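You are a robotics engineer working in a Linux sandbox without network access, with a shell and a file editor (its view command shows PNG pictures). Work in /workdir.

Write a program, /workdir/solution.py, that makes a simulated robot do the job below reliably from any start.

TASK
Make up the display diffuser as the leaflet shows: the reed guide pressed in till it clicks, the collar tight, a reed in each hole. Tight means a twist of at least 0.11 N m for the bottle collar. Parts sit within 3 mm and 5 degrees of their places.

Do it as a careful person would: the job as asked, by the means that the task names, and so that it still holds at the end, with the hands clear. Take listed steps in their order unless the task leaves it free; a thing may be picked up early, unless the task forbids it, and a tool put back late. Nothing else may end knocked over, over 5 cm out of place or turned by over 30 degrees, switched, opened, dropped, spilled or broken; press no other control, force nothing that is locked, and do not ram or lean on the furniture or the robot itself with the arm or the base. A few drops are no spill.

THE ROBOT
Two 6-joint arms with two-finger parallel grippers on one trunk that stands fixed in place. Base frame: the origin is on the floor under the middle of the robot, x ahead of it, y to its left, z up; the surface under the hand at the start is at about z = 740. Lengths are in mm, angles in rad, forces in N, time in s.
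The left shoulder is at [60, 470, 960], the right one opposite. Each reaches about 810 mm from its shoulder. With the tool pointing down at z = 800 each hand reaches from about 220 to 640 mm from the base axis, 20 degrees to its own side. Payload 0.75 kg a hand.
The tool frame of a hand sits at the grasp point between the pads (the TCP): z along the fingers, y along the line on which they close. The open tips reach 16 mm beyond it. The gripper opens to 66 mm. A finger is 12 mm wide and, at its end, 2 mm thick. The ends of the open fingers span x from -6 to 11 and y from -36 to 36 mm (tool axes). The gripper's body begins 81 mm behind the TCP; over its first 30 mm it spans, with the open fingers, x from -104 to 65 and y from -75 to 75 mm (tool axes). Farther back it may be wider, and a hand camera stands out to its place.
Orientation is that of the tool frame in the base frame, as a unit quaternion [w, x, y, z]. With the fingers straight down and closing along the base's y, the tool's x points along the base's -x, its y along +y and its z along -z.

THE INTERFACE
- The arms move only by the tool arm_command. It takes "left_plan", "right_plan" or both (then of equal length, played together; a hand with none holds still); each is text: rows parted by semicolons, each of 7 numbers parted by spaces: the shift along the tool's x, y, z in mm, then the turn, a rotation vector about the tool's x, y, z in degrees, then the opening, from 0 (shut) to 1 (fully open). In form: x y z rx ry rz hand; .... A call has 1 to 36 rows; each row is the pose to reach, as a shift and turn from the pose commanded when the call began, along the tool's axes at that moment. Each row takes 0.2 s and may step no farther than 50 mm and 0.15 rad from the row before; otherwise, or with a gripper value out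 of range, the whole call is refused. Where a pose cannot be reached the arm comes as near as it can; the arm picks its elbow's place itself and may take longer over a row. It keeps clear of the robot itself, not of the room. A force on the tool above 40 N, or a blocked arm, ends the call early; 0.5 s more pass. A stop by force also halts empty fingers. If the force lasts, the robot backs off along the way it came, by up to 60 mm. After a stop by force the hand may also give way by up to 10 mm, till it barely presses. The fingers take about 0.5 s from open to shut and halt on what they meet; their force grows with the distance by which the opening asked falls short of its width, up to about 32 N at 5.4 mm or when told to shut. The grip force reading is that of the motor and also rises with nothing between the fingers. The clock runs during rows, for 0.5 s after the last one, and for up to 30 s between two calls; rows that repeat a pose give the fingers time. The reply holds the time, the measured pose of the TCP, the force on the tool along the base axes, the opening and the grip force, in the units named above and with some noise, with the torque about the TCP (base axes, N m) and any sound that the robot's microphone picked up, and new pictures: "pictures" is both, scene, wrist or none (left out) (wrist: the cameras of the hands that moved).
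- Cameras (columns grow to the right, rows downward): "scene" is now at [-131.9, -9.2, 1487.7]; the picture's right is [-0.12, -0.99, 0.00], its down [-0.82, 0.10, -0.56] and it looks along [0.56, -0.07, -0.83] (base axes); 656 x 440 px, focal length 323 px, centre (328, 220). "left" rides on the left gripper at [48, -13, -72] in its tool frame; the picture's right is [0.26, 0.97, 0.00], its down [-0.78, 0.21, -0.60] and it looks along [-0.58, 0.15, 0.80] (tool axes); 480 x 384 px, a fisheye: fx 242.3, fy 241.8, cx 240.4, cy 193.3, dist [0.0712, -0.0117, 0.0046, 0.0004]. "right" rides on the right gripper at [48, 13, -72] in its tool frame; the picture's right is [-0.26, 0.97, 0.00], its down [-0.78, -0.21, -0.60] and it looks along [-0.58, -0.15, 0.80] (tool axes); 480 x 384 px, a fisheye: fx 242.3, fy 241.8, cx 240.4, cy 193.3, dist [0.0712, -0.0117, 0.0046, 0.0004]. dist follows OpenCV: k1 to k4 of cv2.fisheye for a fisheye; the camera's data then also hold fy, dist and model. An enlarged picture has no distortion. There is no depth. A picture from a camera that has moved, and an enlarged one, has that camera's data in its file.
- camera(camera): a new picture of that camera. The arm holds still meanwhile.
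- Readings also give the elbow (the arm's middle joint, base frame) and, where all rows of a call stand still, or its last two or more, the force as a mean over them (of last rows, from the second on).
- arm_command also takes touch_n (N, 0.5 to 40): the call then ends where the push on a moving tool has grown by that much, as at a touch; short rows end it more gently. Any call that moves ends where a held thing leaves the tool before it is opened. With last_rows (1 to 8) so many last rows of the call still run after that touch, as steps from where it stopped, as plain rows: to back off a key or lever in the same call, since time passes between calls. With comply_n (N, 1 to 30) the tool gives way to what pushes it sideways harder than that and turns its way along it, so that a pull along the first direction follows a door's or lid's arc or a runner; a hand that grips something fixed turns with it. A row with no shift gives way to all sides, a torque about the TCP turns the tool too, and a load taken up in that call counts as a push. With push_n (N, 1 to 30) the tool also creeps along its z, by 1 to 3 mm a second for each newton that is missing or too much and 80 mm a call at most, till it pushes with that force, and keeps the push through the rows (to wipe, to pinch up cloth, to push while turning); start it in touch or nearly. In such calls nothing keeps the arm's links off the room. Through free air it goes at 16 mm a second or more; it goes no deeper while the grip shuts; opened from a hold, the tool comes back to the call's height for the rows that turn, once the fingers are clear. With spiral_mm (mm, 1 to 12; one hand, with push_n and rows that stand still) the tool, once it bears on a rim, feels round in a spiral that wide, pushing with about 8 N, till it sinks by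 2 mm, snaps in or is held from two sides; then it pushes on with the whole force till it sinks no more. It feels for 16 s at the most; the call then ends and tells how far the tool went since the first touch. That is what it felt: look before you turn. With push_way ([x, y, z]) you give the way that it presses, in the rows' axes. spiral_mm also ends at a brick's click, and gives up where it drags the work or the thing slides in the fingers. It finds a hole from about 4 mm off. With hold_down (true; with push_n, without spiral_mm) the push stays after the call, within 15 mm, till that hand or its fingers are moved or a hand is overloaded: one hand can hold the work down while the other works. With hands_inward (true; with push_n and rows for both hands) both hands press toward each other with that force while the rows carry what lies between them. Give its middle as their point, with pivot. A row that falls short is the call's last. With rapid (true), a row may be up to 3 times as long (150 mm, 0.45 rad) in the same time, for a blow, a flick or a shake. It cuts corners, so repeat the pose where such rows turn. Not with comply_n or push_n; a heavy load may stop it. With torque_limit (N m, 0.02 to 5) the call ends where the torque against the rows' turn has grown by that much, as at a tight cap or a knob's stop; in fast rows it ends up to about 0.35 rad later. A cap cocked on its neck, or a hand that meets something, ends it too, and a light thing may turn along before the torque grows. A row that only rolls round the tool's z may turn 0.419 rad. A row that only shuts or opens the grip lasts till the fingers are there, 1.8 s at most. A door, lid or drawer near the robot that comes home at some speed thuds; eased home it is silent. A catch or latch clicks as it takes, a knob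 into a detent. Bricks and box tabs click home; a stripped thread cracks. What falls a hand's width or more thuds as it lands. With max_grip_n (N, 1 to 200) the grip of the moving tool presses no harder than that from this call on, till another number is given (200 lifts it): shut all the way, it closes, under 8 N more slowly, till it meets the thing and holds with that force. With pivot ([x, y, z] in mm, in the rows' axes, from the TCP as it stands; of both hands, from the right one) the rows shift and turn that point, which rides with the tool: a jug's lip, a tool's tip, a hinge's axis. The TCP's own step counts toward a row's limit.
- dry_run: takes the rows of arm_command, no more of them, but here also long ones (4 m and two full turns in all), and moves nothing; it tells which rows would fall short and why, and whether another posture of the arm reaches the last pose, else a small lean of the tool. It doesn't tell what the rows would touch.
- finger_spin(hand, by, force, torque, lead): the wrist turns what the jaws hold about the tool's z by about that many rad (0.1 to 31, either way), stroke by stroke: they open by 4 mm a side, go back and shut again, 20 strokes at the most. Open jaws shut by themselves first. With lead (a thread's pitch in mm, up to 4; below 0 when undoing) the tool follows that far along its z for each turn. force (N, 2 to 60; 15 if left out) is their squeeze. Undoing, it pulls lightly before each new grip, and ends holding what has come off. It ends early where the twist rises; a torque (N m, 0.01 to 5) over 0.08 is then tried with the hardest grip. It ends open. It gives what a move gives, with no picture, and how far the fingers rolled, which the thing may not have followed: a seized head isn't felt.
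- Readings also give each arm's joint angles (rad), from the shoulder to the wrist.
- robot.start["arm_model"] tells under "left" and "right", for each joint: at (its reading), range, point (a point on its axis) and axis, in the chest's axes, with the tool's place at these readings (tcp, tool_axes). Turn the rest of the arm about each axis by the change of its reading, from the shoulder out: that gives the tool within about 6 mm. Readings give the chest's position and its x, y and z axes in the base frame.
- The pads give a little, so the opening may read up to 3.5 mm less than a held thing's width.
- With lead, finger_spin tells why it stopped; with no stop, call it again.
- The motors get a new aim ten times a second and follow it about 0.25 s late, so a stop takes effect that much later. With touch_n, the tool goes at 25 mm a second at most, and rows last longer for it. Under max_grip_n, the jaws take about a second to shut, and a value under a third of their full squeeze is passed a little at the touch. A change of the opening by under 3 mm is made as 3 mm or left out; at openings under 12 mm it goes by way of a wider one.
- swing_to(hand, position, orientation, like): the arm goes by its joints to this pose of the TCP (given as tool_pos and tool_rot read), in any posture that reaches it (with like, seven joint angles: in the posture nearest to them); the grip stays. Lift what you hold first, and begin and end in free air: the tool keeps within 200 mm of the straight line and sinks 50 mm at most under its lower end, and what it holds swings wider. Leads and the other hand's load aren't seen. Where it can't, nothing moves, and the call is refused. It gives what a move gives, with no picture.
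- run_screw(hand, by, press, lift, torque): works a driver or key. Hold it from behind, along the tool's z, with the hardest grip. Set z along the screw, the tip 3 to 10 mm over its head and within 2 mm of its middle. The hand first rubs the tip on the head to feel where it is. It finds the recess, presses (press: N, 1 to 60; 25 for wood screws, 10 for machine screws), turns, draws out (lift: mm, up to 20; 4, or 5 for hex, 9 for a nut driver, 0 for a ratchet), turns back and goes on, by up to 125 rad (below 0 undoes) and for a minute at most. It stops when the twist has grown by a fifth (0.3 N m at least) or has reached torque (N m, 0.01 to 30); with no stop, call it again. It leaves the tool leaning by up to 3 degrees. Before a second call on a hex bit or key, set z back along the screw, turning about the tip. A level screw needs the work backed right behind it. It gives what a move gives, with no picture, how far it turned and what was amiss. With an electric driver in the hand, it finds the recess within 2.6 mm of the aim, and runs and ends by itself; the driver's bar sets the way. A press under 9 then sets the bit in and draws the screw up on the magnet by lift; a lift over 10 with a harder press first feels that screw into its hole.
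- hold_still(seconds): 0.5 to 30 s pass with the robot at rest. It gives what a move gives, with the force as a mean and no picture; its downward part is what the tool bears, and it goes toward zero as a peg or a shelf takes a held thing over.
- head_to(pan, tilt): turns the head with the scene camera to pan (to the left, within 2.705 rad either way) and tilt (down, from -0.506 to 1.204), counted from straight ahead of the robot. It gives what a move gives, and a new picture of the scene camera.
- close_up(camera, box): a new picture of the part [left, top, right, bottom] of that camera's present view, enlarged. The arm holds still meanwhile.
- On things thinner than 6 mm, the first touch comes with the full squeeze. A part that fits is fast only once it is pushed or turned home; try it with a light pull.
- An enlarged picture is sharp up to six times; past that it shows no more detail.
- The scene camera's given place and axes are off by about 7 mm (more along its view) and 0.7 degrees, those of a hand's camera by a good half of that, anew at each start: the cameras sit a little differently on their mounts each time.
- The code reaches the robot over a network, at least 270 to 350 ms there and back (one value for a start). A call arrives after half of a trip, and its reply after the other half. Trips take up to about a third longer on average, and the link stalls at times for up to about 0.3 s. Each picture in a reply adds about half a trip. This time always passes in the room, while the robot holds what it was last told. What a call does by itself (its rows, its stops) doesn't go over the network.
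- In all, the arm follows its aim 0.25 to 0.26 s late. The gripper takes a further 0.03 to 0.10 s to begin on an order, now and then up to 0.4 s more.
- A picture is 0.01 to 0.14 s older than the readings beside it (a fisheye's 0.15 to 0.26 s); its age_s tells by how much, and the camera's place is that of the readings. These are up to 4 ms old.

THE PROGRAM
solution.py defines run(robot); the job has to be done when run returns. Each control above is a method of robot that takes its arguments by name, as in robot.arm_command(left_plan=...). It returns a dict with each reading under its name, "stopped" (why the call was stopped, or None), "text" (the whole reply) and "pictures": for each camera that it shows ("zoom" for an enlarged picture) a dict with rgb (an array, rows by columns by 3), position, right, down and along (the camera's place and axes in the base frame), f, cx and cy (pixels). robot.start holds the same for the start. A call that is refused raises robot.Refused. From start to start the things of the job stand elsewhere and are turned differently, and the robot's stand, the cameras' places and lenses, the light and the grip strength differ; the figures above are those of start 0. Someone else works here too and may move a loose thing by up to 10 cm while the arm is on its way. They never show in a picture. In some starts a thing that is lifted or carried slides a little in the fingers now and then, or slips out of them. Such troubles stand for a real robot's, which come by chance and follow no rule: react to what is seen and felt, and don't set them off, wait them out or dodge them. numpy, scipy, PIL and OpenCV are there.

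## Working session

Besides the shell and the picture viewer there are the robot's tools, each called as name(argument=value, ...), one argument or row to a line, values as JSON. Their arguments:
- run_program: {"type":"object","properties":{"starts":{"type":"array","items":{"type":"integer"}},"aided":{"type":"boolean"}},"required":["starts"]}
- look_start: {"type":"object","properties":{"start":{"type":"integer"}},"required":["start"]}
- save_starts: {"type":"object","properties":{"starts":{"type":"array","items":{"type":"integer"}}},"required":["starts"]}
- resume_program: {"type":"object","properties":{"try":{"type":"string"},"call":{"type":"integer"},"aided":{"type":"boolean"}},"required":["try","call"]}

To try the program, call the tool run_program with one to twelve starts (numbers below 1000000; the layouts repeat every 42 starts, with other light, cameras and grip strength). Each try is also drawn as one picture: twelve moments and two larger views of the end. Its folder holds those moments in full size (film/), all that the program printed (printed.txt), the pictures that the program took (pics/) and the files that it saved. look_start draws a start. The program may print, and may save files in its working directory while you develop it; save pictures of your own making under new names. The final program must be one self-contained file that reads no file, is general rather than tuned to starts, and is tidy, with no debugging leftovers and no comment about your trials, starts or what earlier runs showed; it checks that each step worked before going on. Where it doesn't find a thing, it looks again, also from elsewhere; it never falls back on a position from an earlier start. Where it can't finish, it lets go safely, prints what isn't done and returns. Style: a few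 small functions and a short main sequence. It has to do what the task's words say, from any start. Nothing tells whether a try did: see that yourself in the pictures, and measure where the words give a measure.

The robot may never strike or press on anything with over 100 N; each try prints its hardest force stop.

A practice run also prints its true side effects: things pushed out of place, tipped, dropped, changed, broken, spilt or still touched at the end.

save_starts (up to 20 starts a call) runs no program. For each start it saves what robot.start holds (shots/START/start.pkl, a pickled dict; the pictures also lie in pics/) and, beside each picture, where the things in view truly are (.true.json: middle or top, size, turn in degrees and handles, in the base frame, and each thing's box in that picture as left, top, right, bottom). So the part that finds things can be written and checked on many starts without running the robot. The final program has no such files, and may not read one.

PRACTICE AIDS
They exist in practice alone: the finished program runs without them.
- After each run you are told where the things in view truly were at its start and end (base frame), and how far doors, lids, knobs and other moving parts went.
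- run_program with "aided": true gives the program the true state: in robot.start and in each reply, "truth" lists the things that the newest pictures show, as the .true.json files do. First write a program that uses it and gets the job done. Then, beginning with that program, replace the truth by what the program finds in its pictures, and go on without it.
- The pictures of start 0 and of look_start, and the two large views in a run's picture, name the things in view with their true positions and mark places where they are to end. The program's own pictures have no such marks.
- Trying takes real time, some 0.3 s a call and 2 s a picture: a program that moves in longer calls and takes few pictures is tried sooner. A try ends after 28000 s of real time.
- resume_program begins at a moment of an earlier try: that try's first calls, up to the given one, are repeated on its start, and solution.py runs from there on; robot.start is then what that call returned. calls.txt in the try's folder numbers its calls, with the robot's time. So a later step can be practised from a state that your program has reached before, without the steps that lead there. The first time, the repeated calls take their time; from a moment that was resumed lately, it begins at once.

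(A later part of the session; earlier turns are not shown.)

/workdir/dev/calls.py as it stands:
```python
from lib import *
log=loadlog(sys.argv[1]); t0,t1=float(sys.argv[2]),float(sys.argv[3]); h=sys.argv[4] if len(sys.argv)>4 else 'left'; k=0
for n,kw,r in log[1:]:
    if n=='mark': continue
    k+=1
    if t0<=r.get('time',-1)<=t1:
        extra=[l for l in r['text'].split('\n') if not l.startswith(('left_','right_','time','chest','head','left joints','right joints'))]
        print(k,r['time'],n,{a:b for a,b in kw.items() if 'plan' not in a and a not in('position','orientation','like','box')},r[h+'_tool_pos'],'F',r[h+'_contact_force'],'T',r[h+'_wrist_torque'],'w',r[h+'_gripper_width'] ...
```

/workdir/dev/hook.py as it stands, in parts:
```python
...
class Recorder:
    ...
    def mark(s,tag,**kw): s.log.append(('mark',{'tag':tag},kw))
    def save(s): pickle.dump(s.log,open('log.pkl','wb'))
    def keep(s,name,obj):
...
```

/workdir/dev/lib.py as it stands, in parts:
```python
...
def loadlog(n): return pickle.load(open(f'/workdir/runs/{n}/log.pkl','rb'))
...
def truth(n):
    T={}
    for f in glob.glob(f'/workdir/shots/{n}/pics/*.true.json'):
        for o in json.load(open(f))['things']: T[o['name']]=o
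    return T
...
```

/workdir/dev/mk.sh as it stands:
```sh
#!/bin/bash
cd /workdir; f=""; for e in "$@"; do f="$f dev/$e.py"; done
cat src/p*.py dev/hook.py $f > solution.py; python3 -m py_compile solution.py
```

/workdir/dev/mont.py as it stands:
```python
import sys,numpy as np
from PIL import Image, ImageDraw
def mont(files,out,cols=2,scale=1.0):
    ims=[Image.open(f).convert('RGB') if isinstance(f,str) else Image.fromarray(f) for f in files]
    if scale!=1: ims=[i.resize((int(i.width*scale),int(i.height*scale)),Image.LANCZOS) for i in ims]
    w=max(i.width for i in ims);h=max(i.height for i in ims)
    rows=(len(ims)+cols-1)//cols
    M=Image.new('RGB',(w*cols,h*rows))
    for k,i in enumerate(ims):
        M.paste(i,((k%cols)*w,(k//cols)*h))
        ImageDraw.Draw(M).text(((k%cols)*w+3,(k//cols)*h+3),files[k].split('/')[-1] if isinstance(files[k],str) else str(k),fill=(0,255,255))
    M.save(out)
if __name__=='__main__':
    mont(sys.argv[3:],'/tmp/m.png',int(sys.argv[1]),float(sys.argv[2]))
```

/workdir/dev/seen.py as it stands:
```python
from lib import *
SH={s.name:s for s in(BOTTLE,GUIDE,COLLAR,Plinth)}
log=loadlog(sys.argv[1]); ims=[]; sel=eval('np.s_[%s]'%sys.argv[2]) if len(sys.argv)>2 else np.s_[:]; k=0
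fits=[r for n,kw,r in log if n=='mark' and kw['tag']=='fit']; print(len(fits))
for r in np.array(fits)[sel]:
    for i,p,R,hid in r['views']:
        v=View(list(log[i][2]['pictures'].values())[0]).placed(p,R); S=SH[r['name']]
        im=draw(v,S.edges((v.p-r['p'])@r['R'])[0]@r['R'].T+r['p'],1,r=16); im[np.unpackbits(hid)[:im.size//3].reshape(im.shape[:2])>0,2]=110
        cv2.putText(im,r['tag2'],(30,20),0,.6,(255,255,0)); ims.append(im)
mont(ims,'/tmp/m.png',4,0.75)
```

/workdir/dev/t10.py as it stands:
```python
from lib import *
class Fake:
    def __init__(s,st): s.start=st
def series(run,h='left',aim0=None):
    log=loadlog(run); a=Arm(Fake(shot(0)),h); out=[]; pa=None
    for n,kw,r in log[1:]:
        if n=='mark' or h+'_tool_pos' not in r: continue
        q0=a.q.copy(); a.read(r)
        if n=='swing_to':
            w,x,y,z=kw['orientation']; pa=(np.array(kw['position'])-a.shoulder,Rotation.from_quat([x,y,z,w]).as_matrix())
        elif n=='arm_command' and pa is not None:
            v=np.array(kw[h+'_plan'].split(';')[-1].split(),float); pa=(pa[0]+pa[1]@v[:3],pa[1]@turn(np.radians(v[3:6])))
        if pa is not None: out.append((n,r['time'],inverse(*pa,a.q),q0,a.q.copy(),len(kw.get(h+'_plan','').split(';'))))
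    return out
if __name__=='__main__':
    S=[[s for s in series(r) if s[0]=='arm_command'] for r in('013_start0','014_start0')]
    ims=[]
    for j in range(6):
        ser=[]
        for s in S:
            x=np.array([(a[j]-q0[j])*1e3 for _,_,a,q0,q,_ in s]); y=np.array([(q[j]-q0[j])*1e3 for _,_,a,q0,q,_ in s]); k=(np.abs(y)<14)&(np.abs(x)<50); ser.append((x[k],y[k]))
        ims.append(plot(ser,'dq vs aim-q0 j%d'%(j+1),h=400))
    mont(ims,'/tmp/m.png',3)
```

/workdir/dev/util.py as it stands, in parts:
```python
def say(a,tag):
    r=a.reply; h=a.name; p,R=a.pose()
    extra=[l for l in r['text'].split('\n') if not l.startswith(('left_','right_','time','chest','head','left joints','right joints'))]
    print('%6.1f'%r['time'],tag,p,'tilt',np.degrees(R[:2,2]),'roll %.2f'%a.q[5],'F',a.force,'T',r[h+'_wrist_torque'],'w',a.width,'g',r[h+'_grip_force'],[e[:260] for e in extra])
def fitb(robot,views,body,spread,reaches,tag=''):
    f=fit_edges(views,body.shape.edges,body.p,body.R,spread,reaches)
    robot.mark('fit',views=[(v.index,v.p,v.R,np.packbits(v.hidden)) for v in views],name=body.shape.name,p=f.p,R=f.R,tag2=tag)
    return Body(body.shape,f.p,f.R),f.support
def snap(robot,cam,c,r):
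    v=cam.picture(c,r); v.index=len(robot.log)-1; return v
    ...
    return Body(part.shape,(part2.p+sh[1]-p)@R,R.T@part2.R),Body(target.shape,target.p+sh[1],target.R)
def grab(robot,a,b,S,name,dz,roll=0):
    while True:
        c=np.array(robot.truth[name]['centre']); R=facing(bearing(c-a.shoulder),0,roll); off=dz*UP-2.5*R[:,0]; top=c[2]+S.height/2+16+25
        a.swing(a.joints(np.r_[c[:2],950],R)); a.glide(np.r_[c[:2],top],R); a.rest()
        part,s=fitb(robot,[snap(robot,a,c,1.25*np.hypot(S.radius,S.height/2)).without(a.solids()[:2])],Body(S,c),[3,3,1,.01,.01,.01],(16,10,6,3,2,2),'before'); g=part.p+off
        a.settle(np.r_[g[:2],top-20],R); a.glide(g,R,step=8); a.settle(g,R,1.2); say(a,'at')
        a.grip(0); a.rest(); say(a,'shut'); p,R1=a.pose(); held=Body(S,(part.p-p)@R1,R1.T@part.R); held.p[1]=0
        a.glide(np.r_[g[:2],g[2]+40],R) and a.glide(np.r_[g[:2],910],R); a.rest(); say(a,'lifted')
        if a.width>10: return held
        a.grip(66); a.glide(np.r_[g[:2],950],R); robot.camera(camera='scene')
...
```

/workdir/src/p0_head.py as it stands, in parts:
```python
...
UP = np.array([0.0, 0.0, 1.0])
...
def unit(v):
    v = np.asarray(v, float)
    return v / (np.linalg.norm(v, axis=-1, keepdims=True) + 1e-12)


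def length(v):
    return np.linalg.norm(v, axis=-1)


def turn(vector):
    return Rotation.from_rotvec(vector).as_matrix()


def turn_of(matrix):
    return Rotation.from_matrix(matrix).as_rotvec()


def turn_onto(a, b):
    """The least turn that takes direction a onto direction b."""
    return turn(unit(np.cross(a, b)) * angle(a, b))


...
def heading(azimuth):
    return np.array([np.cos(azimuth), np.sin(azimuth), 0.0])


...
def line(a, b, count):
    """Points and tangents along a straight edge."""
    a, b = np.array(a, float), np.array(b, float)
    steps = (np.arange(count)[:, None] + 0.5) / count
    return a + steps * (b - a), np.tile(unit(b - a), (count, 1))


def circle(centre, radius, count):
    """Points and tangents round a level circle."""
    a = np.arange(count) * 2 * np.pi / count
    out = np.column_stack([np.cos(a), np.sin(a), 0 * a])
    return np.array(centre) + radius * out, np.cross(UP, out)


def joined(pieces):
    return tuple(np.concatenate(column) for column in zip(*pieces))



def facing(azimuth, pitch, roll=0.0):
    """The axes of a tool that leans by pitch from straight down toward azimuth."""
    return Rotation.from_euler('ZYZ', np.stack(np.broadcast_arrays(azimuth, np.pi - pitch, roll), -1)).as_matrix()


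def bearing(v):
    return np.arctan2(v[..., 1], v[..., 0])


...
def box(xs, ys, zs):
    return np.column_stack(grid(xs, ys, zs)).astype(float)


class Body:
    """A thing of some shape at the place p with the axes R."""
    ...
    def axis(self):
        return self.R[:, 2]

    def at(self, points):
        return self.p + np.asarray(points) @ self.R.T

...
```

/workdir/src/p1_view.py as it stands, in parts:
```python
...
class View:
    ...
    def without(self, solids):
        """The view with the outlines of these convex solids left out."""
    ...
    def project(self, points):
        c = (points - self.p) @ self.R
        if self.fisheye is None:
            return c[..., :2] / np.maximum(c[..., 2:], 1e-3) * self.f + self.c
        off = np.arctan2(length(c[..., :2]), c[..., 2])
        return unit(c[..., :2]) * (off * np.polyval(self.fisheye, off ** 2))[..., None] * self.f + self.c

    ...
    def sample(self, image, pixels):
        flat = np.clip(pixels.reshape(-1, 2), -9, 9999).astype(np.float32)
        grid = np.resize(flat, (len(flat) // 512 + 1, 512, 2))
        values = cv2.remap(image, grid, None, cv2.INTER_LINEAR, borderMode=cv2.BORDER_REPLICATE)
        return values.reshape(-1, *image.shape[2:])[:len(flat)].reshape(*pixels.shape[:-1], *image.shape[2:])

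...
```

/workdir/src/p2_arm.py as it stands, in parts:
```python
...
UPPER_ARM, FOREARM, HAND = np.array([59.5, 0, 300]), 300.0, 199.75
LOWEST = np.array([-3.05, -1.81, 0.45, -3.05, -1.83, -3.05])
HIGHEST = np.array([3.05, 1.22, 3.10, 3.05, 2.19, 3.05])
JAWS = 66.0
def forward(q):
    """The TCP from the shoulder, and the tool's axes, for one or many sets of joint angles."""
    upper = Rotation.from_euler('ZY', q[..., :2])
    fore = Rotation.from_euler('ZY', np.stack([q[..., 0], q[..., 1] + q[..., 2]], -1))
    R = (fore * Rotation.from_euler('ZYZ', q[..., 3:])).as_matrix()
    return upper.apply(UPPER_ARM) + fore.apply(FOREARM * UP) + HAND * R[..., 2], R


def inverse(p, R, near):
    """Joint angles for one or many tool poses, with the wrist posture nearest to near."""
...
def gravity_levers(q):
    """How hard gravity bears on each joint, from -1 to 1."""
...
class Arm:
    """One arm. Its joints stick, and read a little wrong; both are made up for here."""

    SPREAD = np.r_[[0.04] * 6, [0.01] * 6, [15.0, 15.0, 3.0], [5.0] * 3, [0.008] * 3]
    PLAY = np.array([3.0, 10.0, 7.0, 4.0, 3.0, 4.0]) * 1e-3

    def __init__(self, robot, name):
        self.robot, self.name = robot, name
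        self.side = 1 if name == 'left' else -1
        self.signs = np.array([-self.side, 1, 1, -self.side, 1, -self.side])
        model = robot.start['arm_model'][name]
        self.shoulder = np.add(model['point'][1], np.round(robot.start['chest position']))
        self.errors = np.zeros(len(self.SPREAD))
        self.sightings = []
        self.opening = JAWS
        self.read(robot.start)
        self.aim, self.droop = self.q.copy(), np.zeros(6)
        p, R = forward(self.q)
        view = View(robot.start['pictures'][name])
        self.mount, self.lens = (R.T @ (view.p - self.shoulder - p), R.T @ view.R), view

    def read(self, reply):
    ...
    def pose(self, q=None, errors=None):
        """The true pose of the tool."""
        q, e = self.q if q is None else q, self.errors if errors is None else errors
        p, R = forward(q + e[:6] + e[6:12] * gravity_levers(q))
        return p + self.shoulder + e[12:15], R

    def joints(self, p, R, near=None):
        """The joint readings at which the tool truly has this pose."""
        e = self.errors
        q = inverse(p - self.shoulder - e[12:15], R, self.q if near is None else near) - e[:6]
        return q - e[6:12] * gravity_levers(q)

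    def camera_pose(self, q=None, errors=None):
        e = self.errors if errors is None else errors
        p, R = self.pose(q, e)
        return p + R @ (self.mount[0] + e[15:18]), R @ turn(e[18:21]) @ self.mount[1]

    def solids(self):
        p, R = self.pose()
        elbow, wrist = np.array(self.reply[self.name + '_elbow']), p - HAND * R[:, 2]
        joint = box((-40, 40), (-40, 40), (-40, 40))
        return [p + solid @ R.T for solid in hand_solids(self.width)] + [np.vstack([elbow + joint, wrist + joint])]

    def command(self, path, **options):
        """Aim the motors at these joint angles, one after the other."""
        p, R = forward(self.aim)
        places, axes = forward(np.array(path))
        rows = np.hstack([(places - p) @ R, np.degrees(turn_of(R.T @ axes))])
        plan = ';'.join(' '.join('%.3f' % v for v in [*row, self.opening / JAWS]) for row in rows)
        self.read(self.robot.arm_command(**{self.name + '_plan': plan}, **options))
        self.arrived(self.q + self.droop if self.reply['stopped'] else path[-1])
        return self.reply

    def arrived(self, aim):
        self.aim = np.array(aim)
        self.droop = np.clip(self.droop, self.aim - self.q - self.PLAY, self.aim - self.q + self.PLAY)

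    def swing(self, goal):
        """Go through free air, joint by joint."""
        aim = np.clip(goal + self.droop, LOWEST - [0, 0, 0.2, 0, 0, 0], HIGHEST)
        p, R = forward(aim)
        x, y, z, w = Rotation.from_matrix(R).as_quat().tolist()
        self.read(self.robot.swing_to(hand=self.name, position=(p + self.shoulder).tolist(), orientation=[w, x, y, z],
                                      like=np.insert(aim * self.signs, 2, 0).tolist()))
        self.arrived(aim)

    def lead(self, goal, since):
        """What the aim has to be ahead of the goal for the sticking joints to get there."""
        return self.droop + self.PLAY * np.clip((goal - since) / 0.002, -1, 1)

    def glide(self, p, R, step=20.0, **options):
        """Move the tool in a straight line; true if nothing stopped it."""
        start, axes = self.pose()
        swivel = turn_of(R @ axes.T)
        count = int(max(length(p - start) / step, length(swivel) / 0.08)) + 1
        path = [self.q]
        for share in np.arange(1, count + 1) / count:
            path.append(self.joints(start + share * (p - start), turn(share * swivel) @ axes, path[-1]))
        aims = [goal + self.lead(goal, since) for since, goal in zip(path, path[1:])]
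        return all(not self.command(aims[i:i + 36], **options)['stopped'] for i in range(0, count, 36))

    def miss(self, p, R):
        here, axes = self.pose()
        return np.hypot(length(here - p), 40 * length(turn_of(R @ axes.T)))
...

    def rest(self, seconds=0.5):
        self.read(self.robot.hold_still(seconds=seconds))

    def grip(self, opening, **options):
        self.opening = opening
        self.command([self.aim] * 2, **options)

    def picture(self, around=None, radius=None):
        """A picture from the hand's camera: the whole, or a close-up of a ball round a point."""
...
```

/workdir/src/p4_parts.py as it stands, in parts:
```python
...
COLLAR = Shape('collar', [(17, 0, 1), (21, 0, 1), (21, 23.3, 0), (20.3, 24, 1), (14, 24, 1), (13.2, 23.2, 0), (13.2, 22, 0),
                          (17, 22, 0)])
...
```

```bash
cd /workdir; cat > dev/t13.py <<'EOF'
from t10 import *
def levers(q):
    P,R=forward(q); out=heading(q[0]); up=Rotation.from_euler('ZY',q[:2]).apply(UPPER_ARM)@out/300; fore=np.sin(q[1]+q[2]); hand=R[:,2]@out
    return up,fore,hand,gravity_levers(q)[3],gravity_levers(q)[4],R
for run in ('004_start0','004_start11','005_start0','005_start6','007_start0','007_start9','012_start0'):
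  for h in ('left','right'):
    log=loadlog(run); a=Arm(Fake(log[0][2]),h); D=[]
    for i,(n,kw,r) in enumerate(log[1:],1):
        if n=='mark' or h+'_tool_pos' not in r: continue
        q0=a.q.copy(); a.read(r)
        if n=='swing_to' and kw['hand']==h and a.width>60:
            w,x,y,z=kw['orientation']; aim=inverse(np.array(kw['position'])-a.shoulder,Rotation.from_quat([x,y,z,w]).as_matrix(),a.q)
            if log[i+1][0]=='hold_still': a.read(log[i+1][2])
            if np.abs(aim-a.q).max()<.08: D.append((aim-a.q,np.sign(a.q-q0),a.q.copy()))
    if len(D)<8: continue
    y=np.array([d[0] for d in D])*1e3; s=np.array([d[1] for d in D]); L=np.array([levers(d[2])[:5] for d in D]); G=np.array([gravity_levers(d[2]) for d in D]); t=''
    for j in range(6):
        X=np.column_stack([s[:,j]]+([G[:,j]] if j in(1,2,3,4) else [])); c=np.linalg.lstsq(X,y[:,j],rcond=None)[0]; t+=' %s±%.1f'%(np.round(c,1).tolist(),(y[:,j]-X@c).std())
    print(run,h,len(D),t)
EOF
python3 dev/t13.py
```

```text
007_start0 left 29  [3.0]±2.0 [7.1, -21.2]±4.9 [6.5, -9.7]±3.6 [1.3, -15.8]±5.4 [2.4, -2.3]±3.8 [4.2]±7.2
007_start0 right 10  [4.2]±2.2 [9.5, -23.7]±2.9 [6.8, -9.3]±1.9 [1.5, -11.2]±2.9 [-0.4, -11.1]±2.2 [5.8]±3.8
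007_start9 left 26  [3.1]±2.3 [10.5, -24.0]±4.4 [7.7, -10.8]±4.1 [2.0, -14.4]±5.0 [2.1, -2.0]±3.1 [7.0]±5.8
007_start9 right 10  [4.0]±2.3 [7.9, -19.2]±3.1 [10.1, -9.8]±4.7 [0.7, -17.9]±2.8 [0.9, -9.9]±4.1 [7.2]±2.5
012_start0 left 12  [2.3]±2.2 [8.7, -23.4]±2.9 [6.2, -8.0]±3.9 [1.1, -10.0]±2.5 [0.9, -10.4]±2.1 [4.3]±2.3
012_start0 right 10  [4.5]±2.4 [9.7, -23.2]±2.6 [7.4, -9.7]±2.6 [2.8, -1.9]±2.8 [1.8, -4.4]±2.2 [2.4]±3.1
```

```bash
cd /workdir; grep -h -o "commanded pose[^']*" runs/*/printed.txt | sort | uniq -c; python3 - <<'EOF'
s=open('src/p2_arm.py').read()
a=s.index('    def command(self'); b=s.index('    def rest(self')
new='''    def command(self, path, **options):
        """Aim the motors at these joint angles, one after the other; true if nothing stopped the arm."""
        p, R = forward(self.aim)
        places, axes = forward(np.array(path))
        rows = np.hstack([(places - p) @ R, np.degrees(turn_of(R.T @ axes))])
        plan = ';'.join(' '.join('%.3f' % v for v in [*row, self.opening / JAWS]) for row in rows)
        reply = self.read(self.robot.arm_command(**{self.name + '_plan': plan}, **options))
        free = not reply['stopped'] and 'out of reach' not in reply['text']
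        self.aim = np.array(path[-1]) if free else self.q + self.sag(self.q)
        return free

    def follow(self, path, step=40.0, **options):
        """Like command, with as many rows put in between as the robot needs."""
        rows = [self.aim]
        for aim in path:
            gap = aim - rows[-1]
            count = int(max(np.abs(gap) @ [650, 650, 450, 200, 200, 0] / step, np.abs(gap).sum() / 0.14)) + 1
            rows += list(rows[-1] + gap * np.arange(1, count + 1)[:, None] / count)
        return all(self.command(rows[i:i + 20], **options) for i in range(1, len(rows), 20))

    def levers(self, q, tip=np.zeros(3)):
        """How far, in metres, a point that rides with the tool rises for each joint's turn."""
        places, axes = forward(q + np.vstack([np.zeros(6), 1e-4 * np.eye(6)]))
        heights = (places + axes @ tip)[:, 2]
        return (heights[1:] - heights[0]) / 0.1

    def sag(self, q):
        """What the aim has to be ahead of the joints to bear the arm and its load."""
        return self.SAG * gravity_levers(q) + self.load * self.levers(q) / self.STIFFNESS

    def aims(self, path):
        """The aims that take the sagging, sticking joints along a path."""
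        return [goal + self.sag(goal) + self.PLAY * np.clip((goal - since) / 0.002, -1, 1)
                for since, goal in zip([self.q, *path], path)]

    def swing(self, goal):
        """Go through free air, joint by joint."""
        aim = np.clip(self.aims([goal])[0], LOWEST - [0, 0, 0.1, 0, 0, 0], HIGHEST)
        p, R = forward(aim)
        x, y, z, w = Rotation.from_matrix(R).as_quat().tolist()
        self.read(self.robot.swing_to(hand=self.name, position=(p + self.shoulder).tolist(), orientation=[w, x, y, z],
                                      like=np.insert(aim * self.signs, 2, 0).tolist()))
        self.aim = aim

    def straight(self, p, R, step=15.0):
        """The joint angles along a straight way to a pose."""
        start, axes = self.pose()
        swivel = turn_of(R @ axes.T)
        count = int(max(length(p - start) / step, length(swivel) / 0.08)) + 1
        path = [self.q]
        for share in np.arange(1, count + 1) / count:
            path.append(self.joints(start + share * (p - start), turn(share * swivel) @ axes, path[-1]))
        return path[1:]

    def glide(self, p, R, step=15.0, **options):
        return self.follow(self.aims(self.straight(p, R, step)), **options)

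    def off(self, p, R, tip=np.zeros(3)):
        """How far a point that rides with the tool is from where this pose has it."""
        here, axes = self.pose()
        return here - p + (axes - R) @ tip

    def poise(self, p, R, tip=np.zeros(3), way=-UP, within=0.5):
        """Come to a pose along the given way, again and again till it is met, with every joint ready to go on."""
        goal = self.joints(p, R)
        run_up = goal - self.joints(p - 5 * way, R)
        play = self.PLAY * np.where(run_up > 0, 1, -1)
        aim = goal + self.sag(goal) + play
        for attempt in range(10):
            back = aim - run_up - 2.5 * play
            if not self.follow([back, back, (back + aim) / 2, aim, aim, aim - 0.8 * play * (np.abs(run_up) < 1e-3)]):
                return
            miss = self.off(p, R, tip)
            self.trace.append(miss)
            if max(length(np.cross(miss, way)), abs(miss @ way) / 3) < within * (1 + attempt / 8):
                return
            aim = aim + (goal - self.q) * max(0.9 - 0.2 * attempt, 0.4)

    def advance(self, shift, step=3.0):
        """Move the aim on in a straight line."""
        p, R = forward(self.aim)
        count = int(length(shift) / step - 0.01) + 1
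        return self.follow([inverse(p + shift * k / count, R, self.aim) for k in range(1, count + 1)])

    def feel(self, shift, lag=3.0, step=1.5):
        """Move on in short steps, till the tool falls behind; true if it went all the way."""
        start, way, behind = self.pose()[0], unit(shift), [0.0]
        for k in range(1, int(length(shift) / step) + 12):
            if not self.advance(step * way):
                return False
            gone = (self.pose()[0] - start) @ way
            behind.append(k * step - gone)
            if gone > length(shift) - step / 2 or behind[-1] > min(behind[-5:]) + lag:
                break
        return gone > length(shift) - step / 2

    def bear(self, newtons, over, tip=np.zeros(3)):
        """Press down harder by so much, and keep the tip over its place."""
        aim = self.aim - newtons * self.levers(self.q, tip) / self.STIFFNESS
        p, R = forward(aim)
        here, axes = self.pose()
        return self.follow([inverse(p + 0.6 * (over - here - axes @ tip) * [1, 1, 0], R, aim)])

    def ease(self):
        """Stop pressing."""
        self.follow([(self.aim + self.q + self.sag(self.q)) / 2, self.q + self.sag(self.q)])

'''
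s=s[:a]+new+s[b:]
s=s.replace("    PLAY = np.array([3.0, 10.0, 7.0, 4.0, 3.0, 4.0]) * 1e-3\n","""    PLAY = np.array([3.8, 9.5, 7.0, 1.5, 1.5, 5.0]) * 1e-3
    SAG = np.array([0, -23.0, -9.7, -12.0, -7.0, 0]) * 1e-3
    STIFFNESS = np.array([43, 265, 227, 78, 37, 10.4])
    load, trace = 0.0, []
""").replace("self.aim, self.droop = self.q.copy(), np.zeros(6)","self.aim = self.q.copy()")
open('src/p2_arm.py','w').write(s)
u=open('dev/util.py').read()
u=u[:u.index('def grab(')]+'''def grab(robot,a,b,S,name,dz,roll=0,back=2.5):
    while True:
        c=np.array(robot.truth[name]['centre']); R=facing(bearing(c-a.shoulder),0,roll); off=dz*UP-back*R[:,0]; top=c[2]+S.height/2+16+25
        a.swing(a.joints(np.r_[c[:2],950],R)); a.glide(np.r_[c[:2],top],R); a.rest()
        part,s=fitb(robot,[snap(robot,a,c,1.25*np.hypot(S.radius,S.height/2)).without(a.solids()[:2])],Body(S,c),[3,3,1,.01,.01,.01],(16,10,6,3,2,2),'before'); g=part.p+off
        a.glide(g+10*UP,R); a.poise(g,R,within=1); say(a,'at')
        a.grip(0); a.rest(); say(a,'shut'); p,R1=a.pose(); held=Body(S,(part.p-p)@R1,R1.T@part.R); held.p[1]=0
        a.glide(np.r_[g[:2],g[2]+40],R) and a.glide(np.r_[g[:2],910],R); a.rest(); say(a,'lifted')
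        if a.width>10: return held
        a.grip(66); a.glide(np.r_[g[:2],950],R); robot.camera(camera='scene')
def pose_for(a,held,point,local,roll=0):
    R=facing(bearing(point-a.shoulder),0,roll); R=turn_onto(R@held.axis,UP)@R
    return point-R@held.at(local),R
def T(robot,*names): return [(robot.truth[n]['centre'],robot.truth[n]['yaw'],robot.truth[n]['tilt']) for n in names]
def tr(a):
    if a.trace: print('   poise',np.round(np.array(a.trace)@turn(a.q[0]*UP),1).tolist())
    a.trace=[]
'''
open('dev/util.py','w').write(u)
EOF
cat > dev/e12.py <<'EOF'
def run(robot):
    robot=Recorder(robot)
    try:
        arms,scene,plinth,bottle,held=robot.load('/workdir/runs/018_start0/state_collarset.pkl'); a=arms['left']; b=scene.board
        def show(tag): say(a,tag); scene.picture(bottle.p+30*UP,70); print('    ',T(robot,'bottle collar','diffuser bottle','teak plinth'))
        def load(n):
            p,R=a.pose()
            for k in range(3): a.bear(n/3,p)
        def stroke(by,centre,pitch=3.0,**kw):
            p,R=forward(a.aim); c=p+R@centre; path=[a.aim]
            for s in np.linspace(0,by,int(by/0.13)+2)[1:]:
                Q=turn(s*R[:,2]); path.append(inverse(c+Q@(p-c)-s/6.283*pitch*UP,Q@R,path[-1]))
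            return a.follow(path[1:],**kw)
        load(5); stroke(2.5,held.p,torque_limit=.15); show('first')
        for k in range(7):
            p,R=a.pose(); a.ease(); a.grip(52); 
            R=facing(bearing(bottle.p-a.shoulder),0,-2.4); a.glide(p+25*UP,a.pose()[1]); a.follow(a.aims([a.joints(p+25*UP,R)])); a.rest()
            c,s=fitb(robot,[snap(robot,a,p-13*UP,40).without(a.solids())],Body(COLLAR,np.r_[plinth.p[:2],p[2]-14]),[2,2,2,.02,.02,.02],(12,8,5,3,2,2),'collar'); print('collar',c.p,np.degrees(c.axis[:2]),s)
            a.glide(c.p+18*UP,R); a.poise(c.p+13*UP,R); tr(a); a.grip(0); show('gripped'); load(12); say(a,'loaded'); robot.keep('stroke%d'%k,(arms,scene,plinth,bottle))
            ok=stroke(4.8,np.zeros(3),torque_limit=.15); show('stroke')
            if not ok: break
    finally: robot.save()
EOF
dev/mk.sh e5 util e12
```

```text
      3 commanded pose now lies on the row
```

resume_program(
  try="018_start0",
  call=484,
  aided=true,
)

```text
start 0: the program ran to its end; ended at 778 s after 83 calls; force stops 0; side effects: df collar is still touched; picture: runs/021_start0/film.png
truly, at the start (base frame, mm): diffuser bottle middle [420.0, 200.0, 792.0], turned -90.0 degrees; diffuser reed middle [336.0, -140.0, 762.0], turned -180.0 degrees; diffuser reed middle [358.0, -140.0, 762.0], turned -180.0 degrees; diffuser reed middle [380.0, -140.0, 762.0], turned -180.0 degrees; diffuser reed middle [402.0, -140.0, 762.0], turned -180.0 degrees; diffuser reed middle [424.0, -140.0, 762.0], turned -180.0 degrees; reed guide middle [355.0, 200.0, 756.0], turned -56.0 degrees; bottle collar middle [411.0, 271.0, 761.0], turned 16.0 degrees; diffuser parts board middle [380.0, 50.0, 751.0], turned -90.0 degrees; teak plinth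 middle [390.0, 70.0, 761.0], turned -90.0 degrees
truly, at the end (base frame, mm): diffuser bottle middle [389.0, 74.0, 798.0], turned -157.0 degrees; diffuser reed middle [336.0, -140.0, 762.0], turned 180.0 degrees; diffuser reed middle [358.0, -140.0, 762.0], turned 180.0 degrees; diffuser reed middle [380.0, -140.0, 762.0], turned 180.0 degrees; diffuser reed middle [402.0, -140.0, 762.0], turned 180.0 degrees; diffuser reed middle [424.0, -140.0, 762.0], turned 180.0 degrees; reed guide middle [389.0, 74.0, 842.0], turned -118.0 degrees; bottle collar middle [389.0, 74.0, 840.0], turned 154.0 degrees; teak plinth middle [389.0, 73.0, 761.0], turned -91.0 degrees; diffuser parts board middle [380.0, 50.0, 751.0], turned -90.0 degrees; diffuser leaflet middle [733.0, 41.0, 873.0], turned -95.0 degrees
8.0], -114.0, 0), ([389.0, 73.0, 761.0], -91.0, 0)]
collar [388.57  73.86 844.68] [-0.41 -0.03] 0.8134715025906736
   poise [[0.5, 0.9, 1.5], [-0.7, 0.3, -0.8], [-1.8, -0.3, -1.9], [0.5, 0.2, 0.9]]
 684.5 gripped [388.73  73.44 858.36] tilt [ 0.05 -0.06] roll -2.41 F [ 0.6 -0.4  3.2] T [-0.04, -0.09, 0.0] w 40.2 g 32.5 []
     [([390.0, 73.0, 844.0], -25.0, 0), ([390.0, 73.0, 798.0], -114.0, 0), ([389.0, 73.0, 761.0], -91.0, 0)]
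 688.5 loaded [388.11  73.31 857.96] tilt [-0.01 -0.11] roll -2.42 F [ 2.4 -2.7 16.1] T [0.07, 0.05, 0.0] w 40.2 g 31.3 []
KEPT stroke1 at call 524 t 688.5
 699.7 stroke [389.69  73.64 854.49] tilt [0.2  0.07] roll 2.37 F [-0.4 -0.1 13.1] T [0.04, -0.03, 0.09] w 39.8 g 30.1 []
     [([390.0, 73.0, 842.0], 64.0, 0), ([390.0, 73.0, 798.0], -114.0, 0), ([389.0, 73.0, 761.0], -91.0, 0)]
collar [388.76  72.99 842.39] [-0.49 -0.1 ] 0.7875647668393783
   poise [[0.5, 1.4, 0.6], [0.6, -1.6, 0.1], [-0.2, -0.3, 0.1]]
 724.6 gripped [388.45  73.05 855.2 ] tilt [-0.01  0.4 ] roll -2.42 F [1.2 0.4 4.3] T [-0.02, 0.08, -0.02] w 40.5 g 32.4 []
     [([390.0, 72.0, 842.0], 64.0, 0), ([390.0, 72.0, 798.0], -114.0, 0), ([389.0, 73.0, 761.0], -91.0, 0)]
 728.5 loaded [388.55  72.95 855.21] tilt [-0.    0.28] roll -2.42 F [-0.5  0.5 15.8] T [-0.12, 0.08, -0.03] w 40.5 g 32.0 []
KEPT stroke2 at call 543 t 728.5
 740.8 stroke [388.23  74.2  851.17] tilt [-0.16  0.41] roll 2.37 F [ 1.1 -1.5 14.4] T [-0.11, -0.04, 0.27] w 39.5 g 31.9 []
     [([388.0, 73.0, 840.0], 156.0, 0), ([388.0, 73.0, 798.0], -155.0, 0), ([389.0, 73.0, 761.0], -91.0, 0)]
collar [388.48  73.59 838.29] [-4.16  4.06] 0.38578680203045684
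   poise [[1.3, -0.0, 2.0], [-1.7, -0.0, -2.2], [-0.0, 1.0, 0.8], [-0.5, -0.8, 0.0], [-0.5, -1.4, 0.6], [0.8, -0.1, -1.2]]
 772.5 gripped [388.58  72.87 849.9 ] tilt [-0.17 -0.17] roll -2.41 F [-1.1  1.7  2.4] T [-0.08, -0.11, 0.0] w 40.0 g 32.2 []
     [([390.0, 73.0, 840.0], 157.0, 0), ([390.0, 73.0, 798.0], -154.0, 0), ([389.0, 73.0, 761.0], -91.0, 0)]
 776.3 loaded [388.17  73.05 849.66] tilt [-0.32  0.12] roll -2.41 F [-3.   2.2 13.2] T [-0.16, -0.16, -0.07] w 40.0 g 31.6 []
KEPT stroke3 at call 565 t 776.3
 777.7 stroke [387.46  72.71 848.95] tilt [-0.44  0.14] roll -2.32 F [-1.5  1.1 -0.6] T [-0.17, -0.11, -0.08] w 39.8 g 31.6 ['stopped in row 3 (left hand): the torque grew by the amount asked; the commanded pose is now the measured one']
     [([389.0, 74.0, 840.0], 154.0, 0), ([389.0, 74.0, 798.0], -157.0, 0), ([389.0, 73.0, 761.0], -91.0, 0)]
```

```bash
cd /workdir; head -n 12 runs/021_start0/printed.txt | cut -c1-220; python3 dev/calls.py 021_start0 729 741 | cut -c1-250; python3 dev/calls.py 021_start0 776 779 | cut -c1-300
```

```text
 620.4 first [384.69  72.15 860.98] tilt [0.05 0.98] roll 1.86 F [ 3.9 -2.   6.8] T [0.03, -0.04, 0.08] w 39.5 g 32.0 []
     [([390.0, 73.0, 846.0], -113.0, 1), ([390.0, 73.0, 798.0], -113.0, 1), ([389.0, 73.0, 761.0], -90.0, 0)]
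collar [388.68  74.32 846.79] [-0.4  0. ] 0.8082901554404145
   poise [[-0.6, 1.0, -0.8], [-0.1, -0.1, 1.6]]
 642.5 gripped [388.38  74.31 861.19] tilt [-0.09 -0.08] roll -2.41 F [-1.1  0.8  2.6] T [-0.07, -0.08, -0.02] w 40.0 g 31.6 []
     [([390.0, 73.0, 846.0], -113.0, 0), ([390.0, 73.0, 798.0], -113.0, 0), ([389.0, 73.0, 761.0], -90.0, 0)]
 646.4 loaded [388.31  74.19 861.08] tilt [-0.07 -0.11] roll -2.41 F [-0.7  0.6 15.6] T [-0.12, -0.01, -0.03] w 40.0 g 32.2 []
KEPT stroke0 at call 504 t 646.4
 656.8 stroke [388.68  74.33 857.98] tilt [-0.14  0.06] roll 2.37 F [ 0.7 -0.6 14.3] T [0.04, 0.01, 0.09] w 39.8 g 31.8 []
     [([390.0, 73.0, 844.0], -25.0, 0), ([390.0, 73.0, 798.0], -114.0, 0), ([389.0, 73.0, 761.0], -91.0, 0)]
collar [388.57  73.86 844.68] [-0.41 -0.03] 0.8134715025906736
   poise [[0.5, 0.9, 1.5], [-0.7, 0.3, -0.8], [-1.8, -0.3, -1.9], [0.5, 0.2, 0.9]]
60 734.5 arm_command {'torque_limit': 0.15} [393.5, 75.9, 851.2] F [2.1, -1.2, 15.4] T [0.12, 0.01, 0.08] w 40.0 32.1  
61 740.8 arm_command {'torque_limit': 0.15} [393.6, 75.8, 849.5] F [1.1, -1.5, 14.4] T [-0.11, -0.04, 0.27] w 39.5 31.9  
81 776.3 arm_command {} [393.5, 74.6, 847.9] F [-3.0, 2.2, 13.2] T [-0.16, -0.16, -0.07] w 40.0 31.6  
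82 777.7 arm_command {'torque_limit': 0.15} [392.8, 74.3, 847.2] F [-1.5, 1.1, -0.6] T [-0.17, -0.11, -0.08] w 39.8 31.6 stopped in row 3 (left hand): the torque grew by the amount asked; the commanded pose is now the measured one ['stopped in row 3 (left hand): the torque grew by the amount asked; 
```

```bash
cd /workdir; cat >> src/p4_parts.py <<'EOF'


class Reed:
    """A thin rod; its frame lies in the middle."""

    name, radius, height = 'reed', 1.5, 200.0
    corners = box((-1.5, 1.5), (-1.5, 1.5), (-100, 100))

    @staticmethod
    def edges(eye):
        side = 1.5 * unit(np.cross(UP, eye))
        return joined([line(k * side - 100 * UP, k * side + 100 * UP, 100) for k in (1, -1)] +
                      [line(z * UP - 0.7 * side, z * UP + 0.7 * side, 5) for z in (100, -100)])


class Mouth:
    """The top of the closed bottle: the collar's ring and the guide's five holes, from the middle of the guide's face."""

    name, radius = 'holes', 21.0
    holes = circle([0, 0, 0], 8.5, 5)[0]
    corners = COLLAR.corners - 10 * UP

    @staticmethod
    def edges(eye):
        points, tangents = COLLAR.edges(eye + 10 * UP)
        return joined([(points - 10 * UP, tangents)] + [circle(hole, 3.5, 24) for hole in Mouth.holes])
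EOF
cat > dev/e12.py <<'EOF'
def run(robot):
    robot=Recorder(robot)
    try:
        arms,scene,plinth,bottle=robot.load('/workdir/runs/021_start0/state_stroke3.pkl'); a=arms['left']; r=arms['right']; b=scene.board; robot.n=566
        a.read(robot.start); a.aim=a.q+a.sag(a.q); a.grip(56); p,R=a.pose(); a.glide(p+70*UP,R); top=plinth.p+94*UP; a.grip(66)
        R=facing(bearing(top-a.shoulder),0); a.swing(a.joints(p+70*UP,R)); a.rest(); snap(robot,a,top,25); robot.mark('cam',pose=a.camera_pose())
        az=bearing(top-a.shoulder)-0.25; R=facing(az,0.26); eye=top-216*heading(az)+125*UP; a.swing(a.joints(eye-R@a.mount[0],R)); a.rest(); a.picture(); snap(robot,a,top,25); robot.mark('cam',pose=a.camera_pose()); scene.picture(top,25)
        robot.keep('watch',(arms,scene,plinth,bottle))
        g=b.at(-44,-280,761.5); R=np.column_stack([[0,1,0],[1,0,0],[0,0,-1.]]); r.swing(r.joints(g+130*UP,R,np.zeros(6))); r.grip(30); r.glide(g+50*UP,R); r.rest(); r.picture(); print(r.q)
        reed,s=fitb(robot,[snap(robot,r,g+[0,15,0],45).without(r.solids()[:2])],Body(Reed,b.at(-44,-190,761.5),turn([-np.pi/2,0,0])),[3,5,.3,.002,.002,.02],(24,16,10,6,3,2,2),'reed'); print(reed.p,reed.axis,s)
        g=reed.at(-90*UP)+11*UP-3*R[:,0]; r.grip(18); r.glide(g+12*UP,R); r.poise(g,R,within=.8); tr(r); r.grip(0); r.rest(); say(r,'shut'); p,R1=r.pose(); held=Body(Reed,(reed.p-p)@R1,R1.T@reed.R); print(held.p,held.axis)
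        r.picture(); r.glide(g+40*UP,R); r.picture(); r.glide(g+240*UP,R); say(r,'up'); scene.picture()
        robot.keep('reedheld',(arms,scene,plinth,bottle,held))
        R=facing(bearing(top-r.shoulder),np.pi/2); p=top+130*UP-R@held.at(100*UP); r.swing(r.joints(p-80*R[:,2],R,np.zeros(6))); print(r.q); r.glide(p,R); r.rest(); scene.picture(); a.picture(); r.picture()
        robot.keep('reedover',(arms,scene,plinth,bottle,held))
        r.glide(p-120*UP,R); r.rest(); p,R1=r.pose(); reed=Body(Reed,p+R1@held.p,R1@held.R); print(reed.at(100*UP)-top)
        fitb(robot,[snap(robot,scene,top+30*UP,60),snap(robot,a,top+30*UP,60)],reed,[3,3,3,.02,.02,.02],(24,16,10,6,3,2,2),'reed')
    finally: robot.save()
EOF
dev/mk.sh e5 util e12; sed -i 's/GUIDE,COLLAR,Plinth)/GUIDE,COLLAR,Plinth,Reed,Mouth)/' dev/seen.py
```

```text
(no output)
```

resume_program(
  try="021_start0",
  call=566,
  aided=true,
)

```text
start 0: the program crashed; ended at 818 s after 28 calls; force stops 0; side effects: df reed0 is still touched; picture: runs/022_start0/film.png
truly, at the start (base frame, mm): diffuser bottle middle [420.0, 200.0, 792.0], turned -90.0 degrees; diffuser reed middle [336.0, -140.0, 762.0], turned -180.0 degrees; diffuser reed middle [358.0, -140.0, 762.0], turned -180.0 degrees; diffuser reed middle [380.0, -140.0, 762.0], turned -180.0 degrees; diffuser reed middle [402.0, -140.0, 762.0], turned -180.0 degrees; diffuser reed middle [424.0, -140.0, 762.0], turned -180.0 degrees; reed guide middle [355.0, 200.0, 756.0], turned -56.0 degrees; bottle collar middle [411.0, 271.0, 761.0], turned 16.0 degrees; diffuser parts board middle [380.0, 50.0, 751.0], turned -90.0 degrees; teak plinth middle [390.0, 70.0, 761.0], turned -90.0 degrees
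truly, at the end (base frame, mm): diffuser bottle middle [389.0, 74.0, 798.0], turned -157.0 degrees; diffuser reed middle [335.0, -140.0, 1004.0], turned 127.0 degrees; diffuser reed middle [358.0, -140.0, 762.0], turned 180.0 degrees; diffuser reed middle [380.0, -140.0, 762.0], turned 180.0 degrees; diffuser reed middle [402.0, -140.0, 762.0], turned 180.0 degrees; diffuser reed middle [424.0, -140.0, 762.0], turned 180.0 degrees; reed guide middle [389.0, 74.0, 842.0], turned -118.0 degrees; bottle collar middle [389.0, 74.0, 840.0], turned 154.0 degrees; teak plinth middle [389.0, 73.0, 761.0], turned -91.0 degrees; diffuser parts board middle [380.0, 50.0, 751.0], turned -90.0 degrees; diffuser leaflet middle [733.0, 41.0, 873.0], turned -95.0 degrees
KEPT watch at call 577 t 791.0
[0.7  0.32 2.05 0.06 0.75 2.25]
[ 334.59 -140.37  761.52] [-0.  1. -0.] 0.5324675324675324
   poise [[-0.0, -0.1, -0.4]]
 810.1 shut [ 335.   -233.4   772.05] tilt [-0.13 -0.03] roll 2.25 F [-1.  -0.4  4.1] T [0.05, 0.02, -0.03] w 2.2 g 32.1 []
[93.04 -0.31 10.47] [ 1. -0. -0.]
 816.9 up [ 335.3  -235.   1012.94] tilt [ 0.1 -0.1] roll 2.26 F [ 1.3 -0.1 -3.3] T [0.08, -0.02, -0.01] w 2.2 g 32.3 []
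KEPT reedheld at call 593 t 816.9
Traceback (most recent call last):
  File "solution.py", line 810, in run
    R=facing(bearing(top-r.shoulder),np.pi/2); p=top+130*UP-R@held.at(100*UP); r.swing(r.joints(p-80*R[:,2],R,np.zeros(6))); print(r.q); r.glide(p,R); r.rest(); scene.picture(); a.picture(); r.picture()
                                                                               ~~~~~~~^^^^^^^^^^^^^^^^^^^^^^^^^^^^^^^^^^^^^
  File "solution.py", line 400, in swing
    self.read(self.robot.swing_to(hand=self.name, position=(p + self.shoulder).tolist(), orientation=[w, x, y, z],
              ~~~~~~~~~~~~~~~~~~~^^^^^^^^^^^^^^^^^^^^^^^^^^^^^^^^^^^^^^^^^^^^^^^^^^^^^^^^^^^^^^^^^^^^^^^^^^^^^^^^^
  File "solution.py", line 706, in f
    r=getattr(s.r,name)(**kw); s.n+=1; s.log.append((name,kw,dict(r))); s.note(r); return r
Refused: it found no way there; nothing moved
```

```bash
cd /workdir; python3 dev/mont.py 4 0.75 runs/022_start0/pics/*.png
```

```text
(no output)
```

View /tmp/m.png

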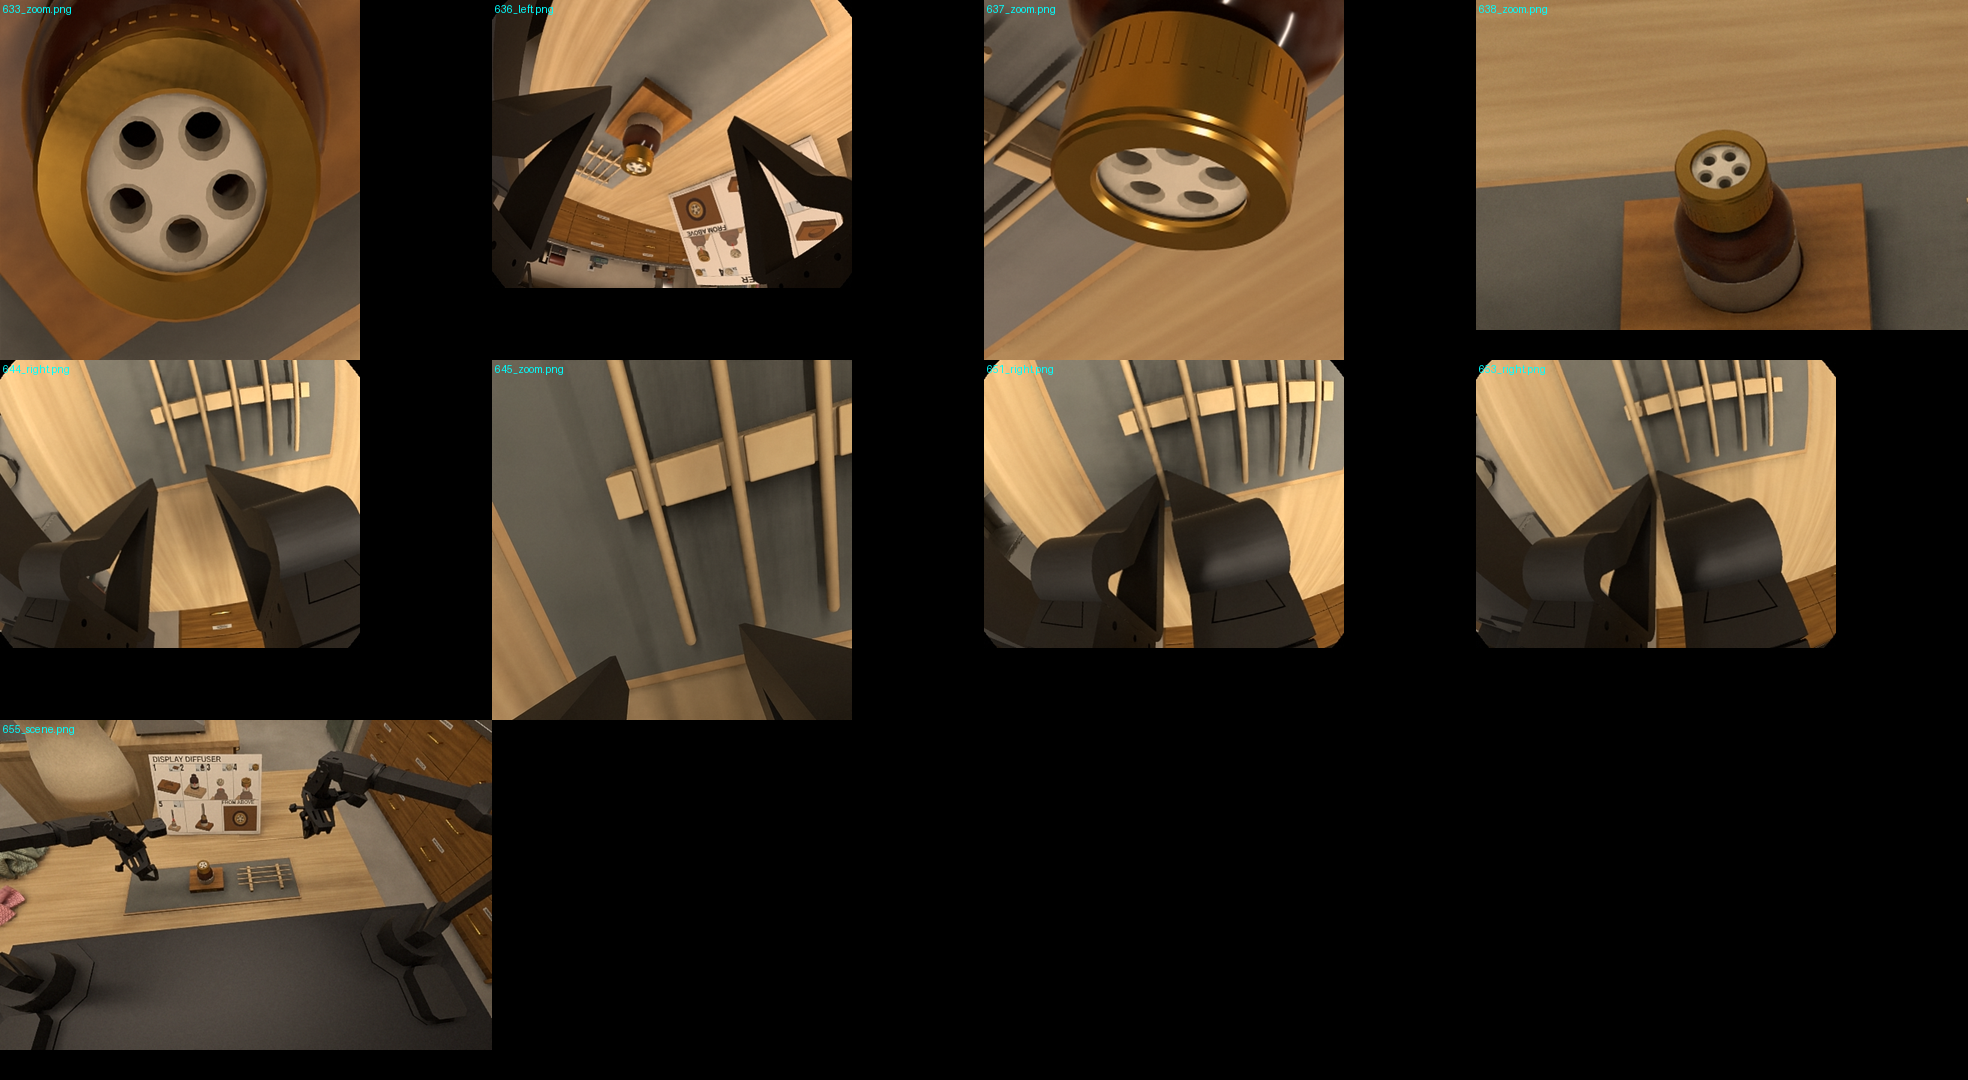

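```bash
cd /workdir; python3 - <<'EOF'
s=open('src/p2_arm.py').read()
a=s.index('    def advance(self'); b=s.index('    def feel(self')
s=s[:a]+'''    def advance(self, shift, step=3.0):
        """Move on in a straight line from the pose last come to."""
        p, R = self.pose(self.goal)
        count = int(length(shift) / step - 0.01) + 1
        path = [self.joints(p + shift * k / count, R, self.goal) for k in range(count + 1)]
        self.goal = path[-1]
        return self.follow([self.aim + q - path[0] for q in path[1:]])

'''+s[b:]
s=s.replace("        goal = self.joints(p, R)\n        run_up","        self.goal = goal = self.joints(p, R)\n        run_up")
open('src/p2_arm.py','w').write(s)
EOF
cat >> dev/util.py <<'EOF'
def hang(r,held,point):
    p=point
    for k in range(3):
        R=facing(bearing(p-r.shoulder-r.errors[12:15]),np.pi/2); R=turn_onto(R@held.axis,-UP)@R; p=point-R@held.at(100*UP)
    return p,R
def mouth_of(robot,views,m,spread=(2,2,1,.005,.005,.05)):
    v=views[-1]; best=min((v.sample(v.rgb.max(2),v.project(m.p-1*UP+Mouth.holes@turn(y*UP).T)).astype(float).sum(),y) for y in np.radians(np.arange(0,72,3)))
    return fitb(robot,views,Body(Mouth,m.p,turn(best[1]*UP)),spread,(10,6,4,3,2,2),'mouth')
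EOF
cat > dev/e12.py <<'EOF'
def run(robot):
    robot=Recorder(robot)
    try:
        arms,scene,plinth,bottle,held=robot.load('/workdir/runs/022_start0/state_reedheld.pkl'); a=arms['left']; r=arms['right']; b=scene.board; top=plinth.p+94*UP
        R=facing(-np.pi/2,0.3); eye=top-200*heading(-np.pi/2)+150*UP; a.swing(a.joints(eye-R@a.mount[0],R)); a.rest(); print(a.pose()[0],a.q)
        vs=[snap(robot,scene,top,25),snap(robot,a,top,25)]
        m,s=mouth_of(robot,vs,Body(Mouth,top)); print(m.p,m.axis,s)
        for v in vs: print(fitb(robot,[v],m,[2,2,.01,.001,.001,.001],(5,3,2,2),'one')[0].p)
        hole=m.at(Mouth.holes[0]); out=unit(hole-m.p)
        p,R=hang(r,held,hole+25*UP+40*out); q=r.joints(p,R,np.zeros(6)); print(q,r.q)
        r.follow(r.aims([r.joints(*hang(r,held,hole+60*UP-120*R[:,2]),np.zeros(6)),q])); r.rest(); say(r,'beside'); scene.picture(); a.picture()
        def measure(held):
            r.rest(); p,R1=r.pose(); reed=Body(Reed,p+R1@held.p,R1@held.R); c=reed.at(70*UP); print('tip was',reed.at(100*UP)-hole)
            reed,s=fitb(robot,[snap(robot,scene,c,60),snap(robot,a,c,60)],reed,[3,3,3,.02,.02,.02],(16,10,6,3,2,2),'reed'); print('tip',reed.at(100*UP)-hole,reed.axis,s)
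            return Body(Reed,(reed.p-p)@R1,R1.T@reed.R)
        held=measure(held)
        p,R=hang(r,held,hole+8*UP); r.glide(p+15*UP,R); r.poise(p,R,held.at(100*UP)); tr(r); held=measure(held)
        robot.keep('reedover',(arms,scene,plinth,m,held))
        p,R=hang(r,held,hole+4*UP); r.poise(p,R,held.at(100*UP)); tr(r); print(r.feel(-14*UP)); say(r,'in'); held=measure(held)
        print(r.feel(-55*UP,step=4,lag=4)); say(r,'deep'); r.grip(14); r.rest(); say(r,'open'); p,R=r.pose(); r.glide(p+40*UP-20*R[:,2],R); scene.picture(top+20*UP,120); a.picture(top+20*UP,120); print(robot.reeds)
        robot.keep('reed1',(arms,scene,plinth,m,held))
    finally: robot.save()
EOF
dev/mk.sh e5 util e12
```

```text
(no output)
```

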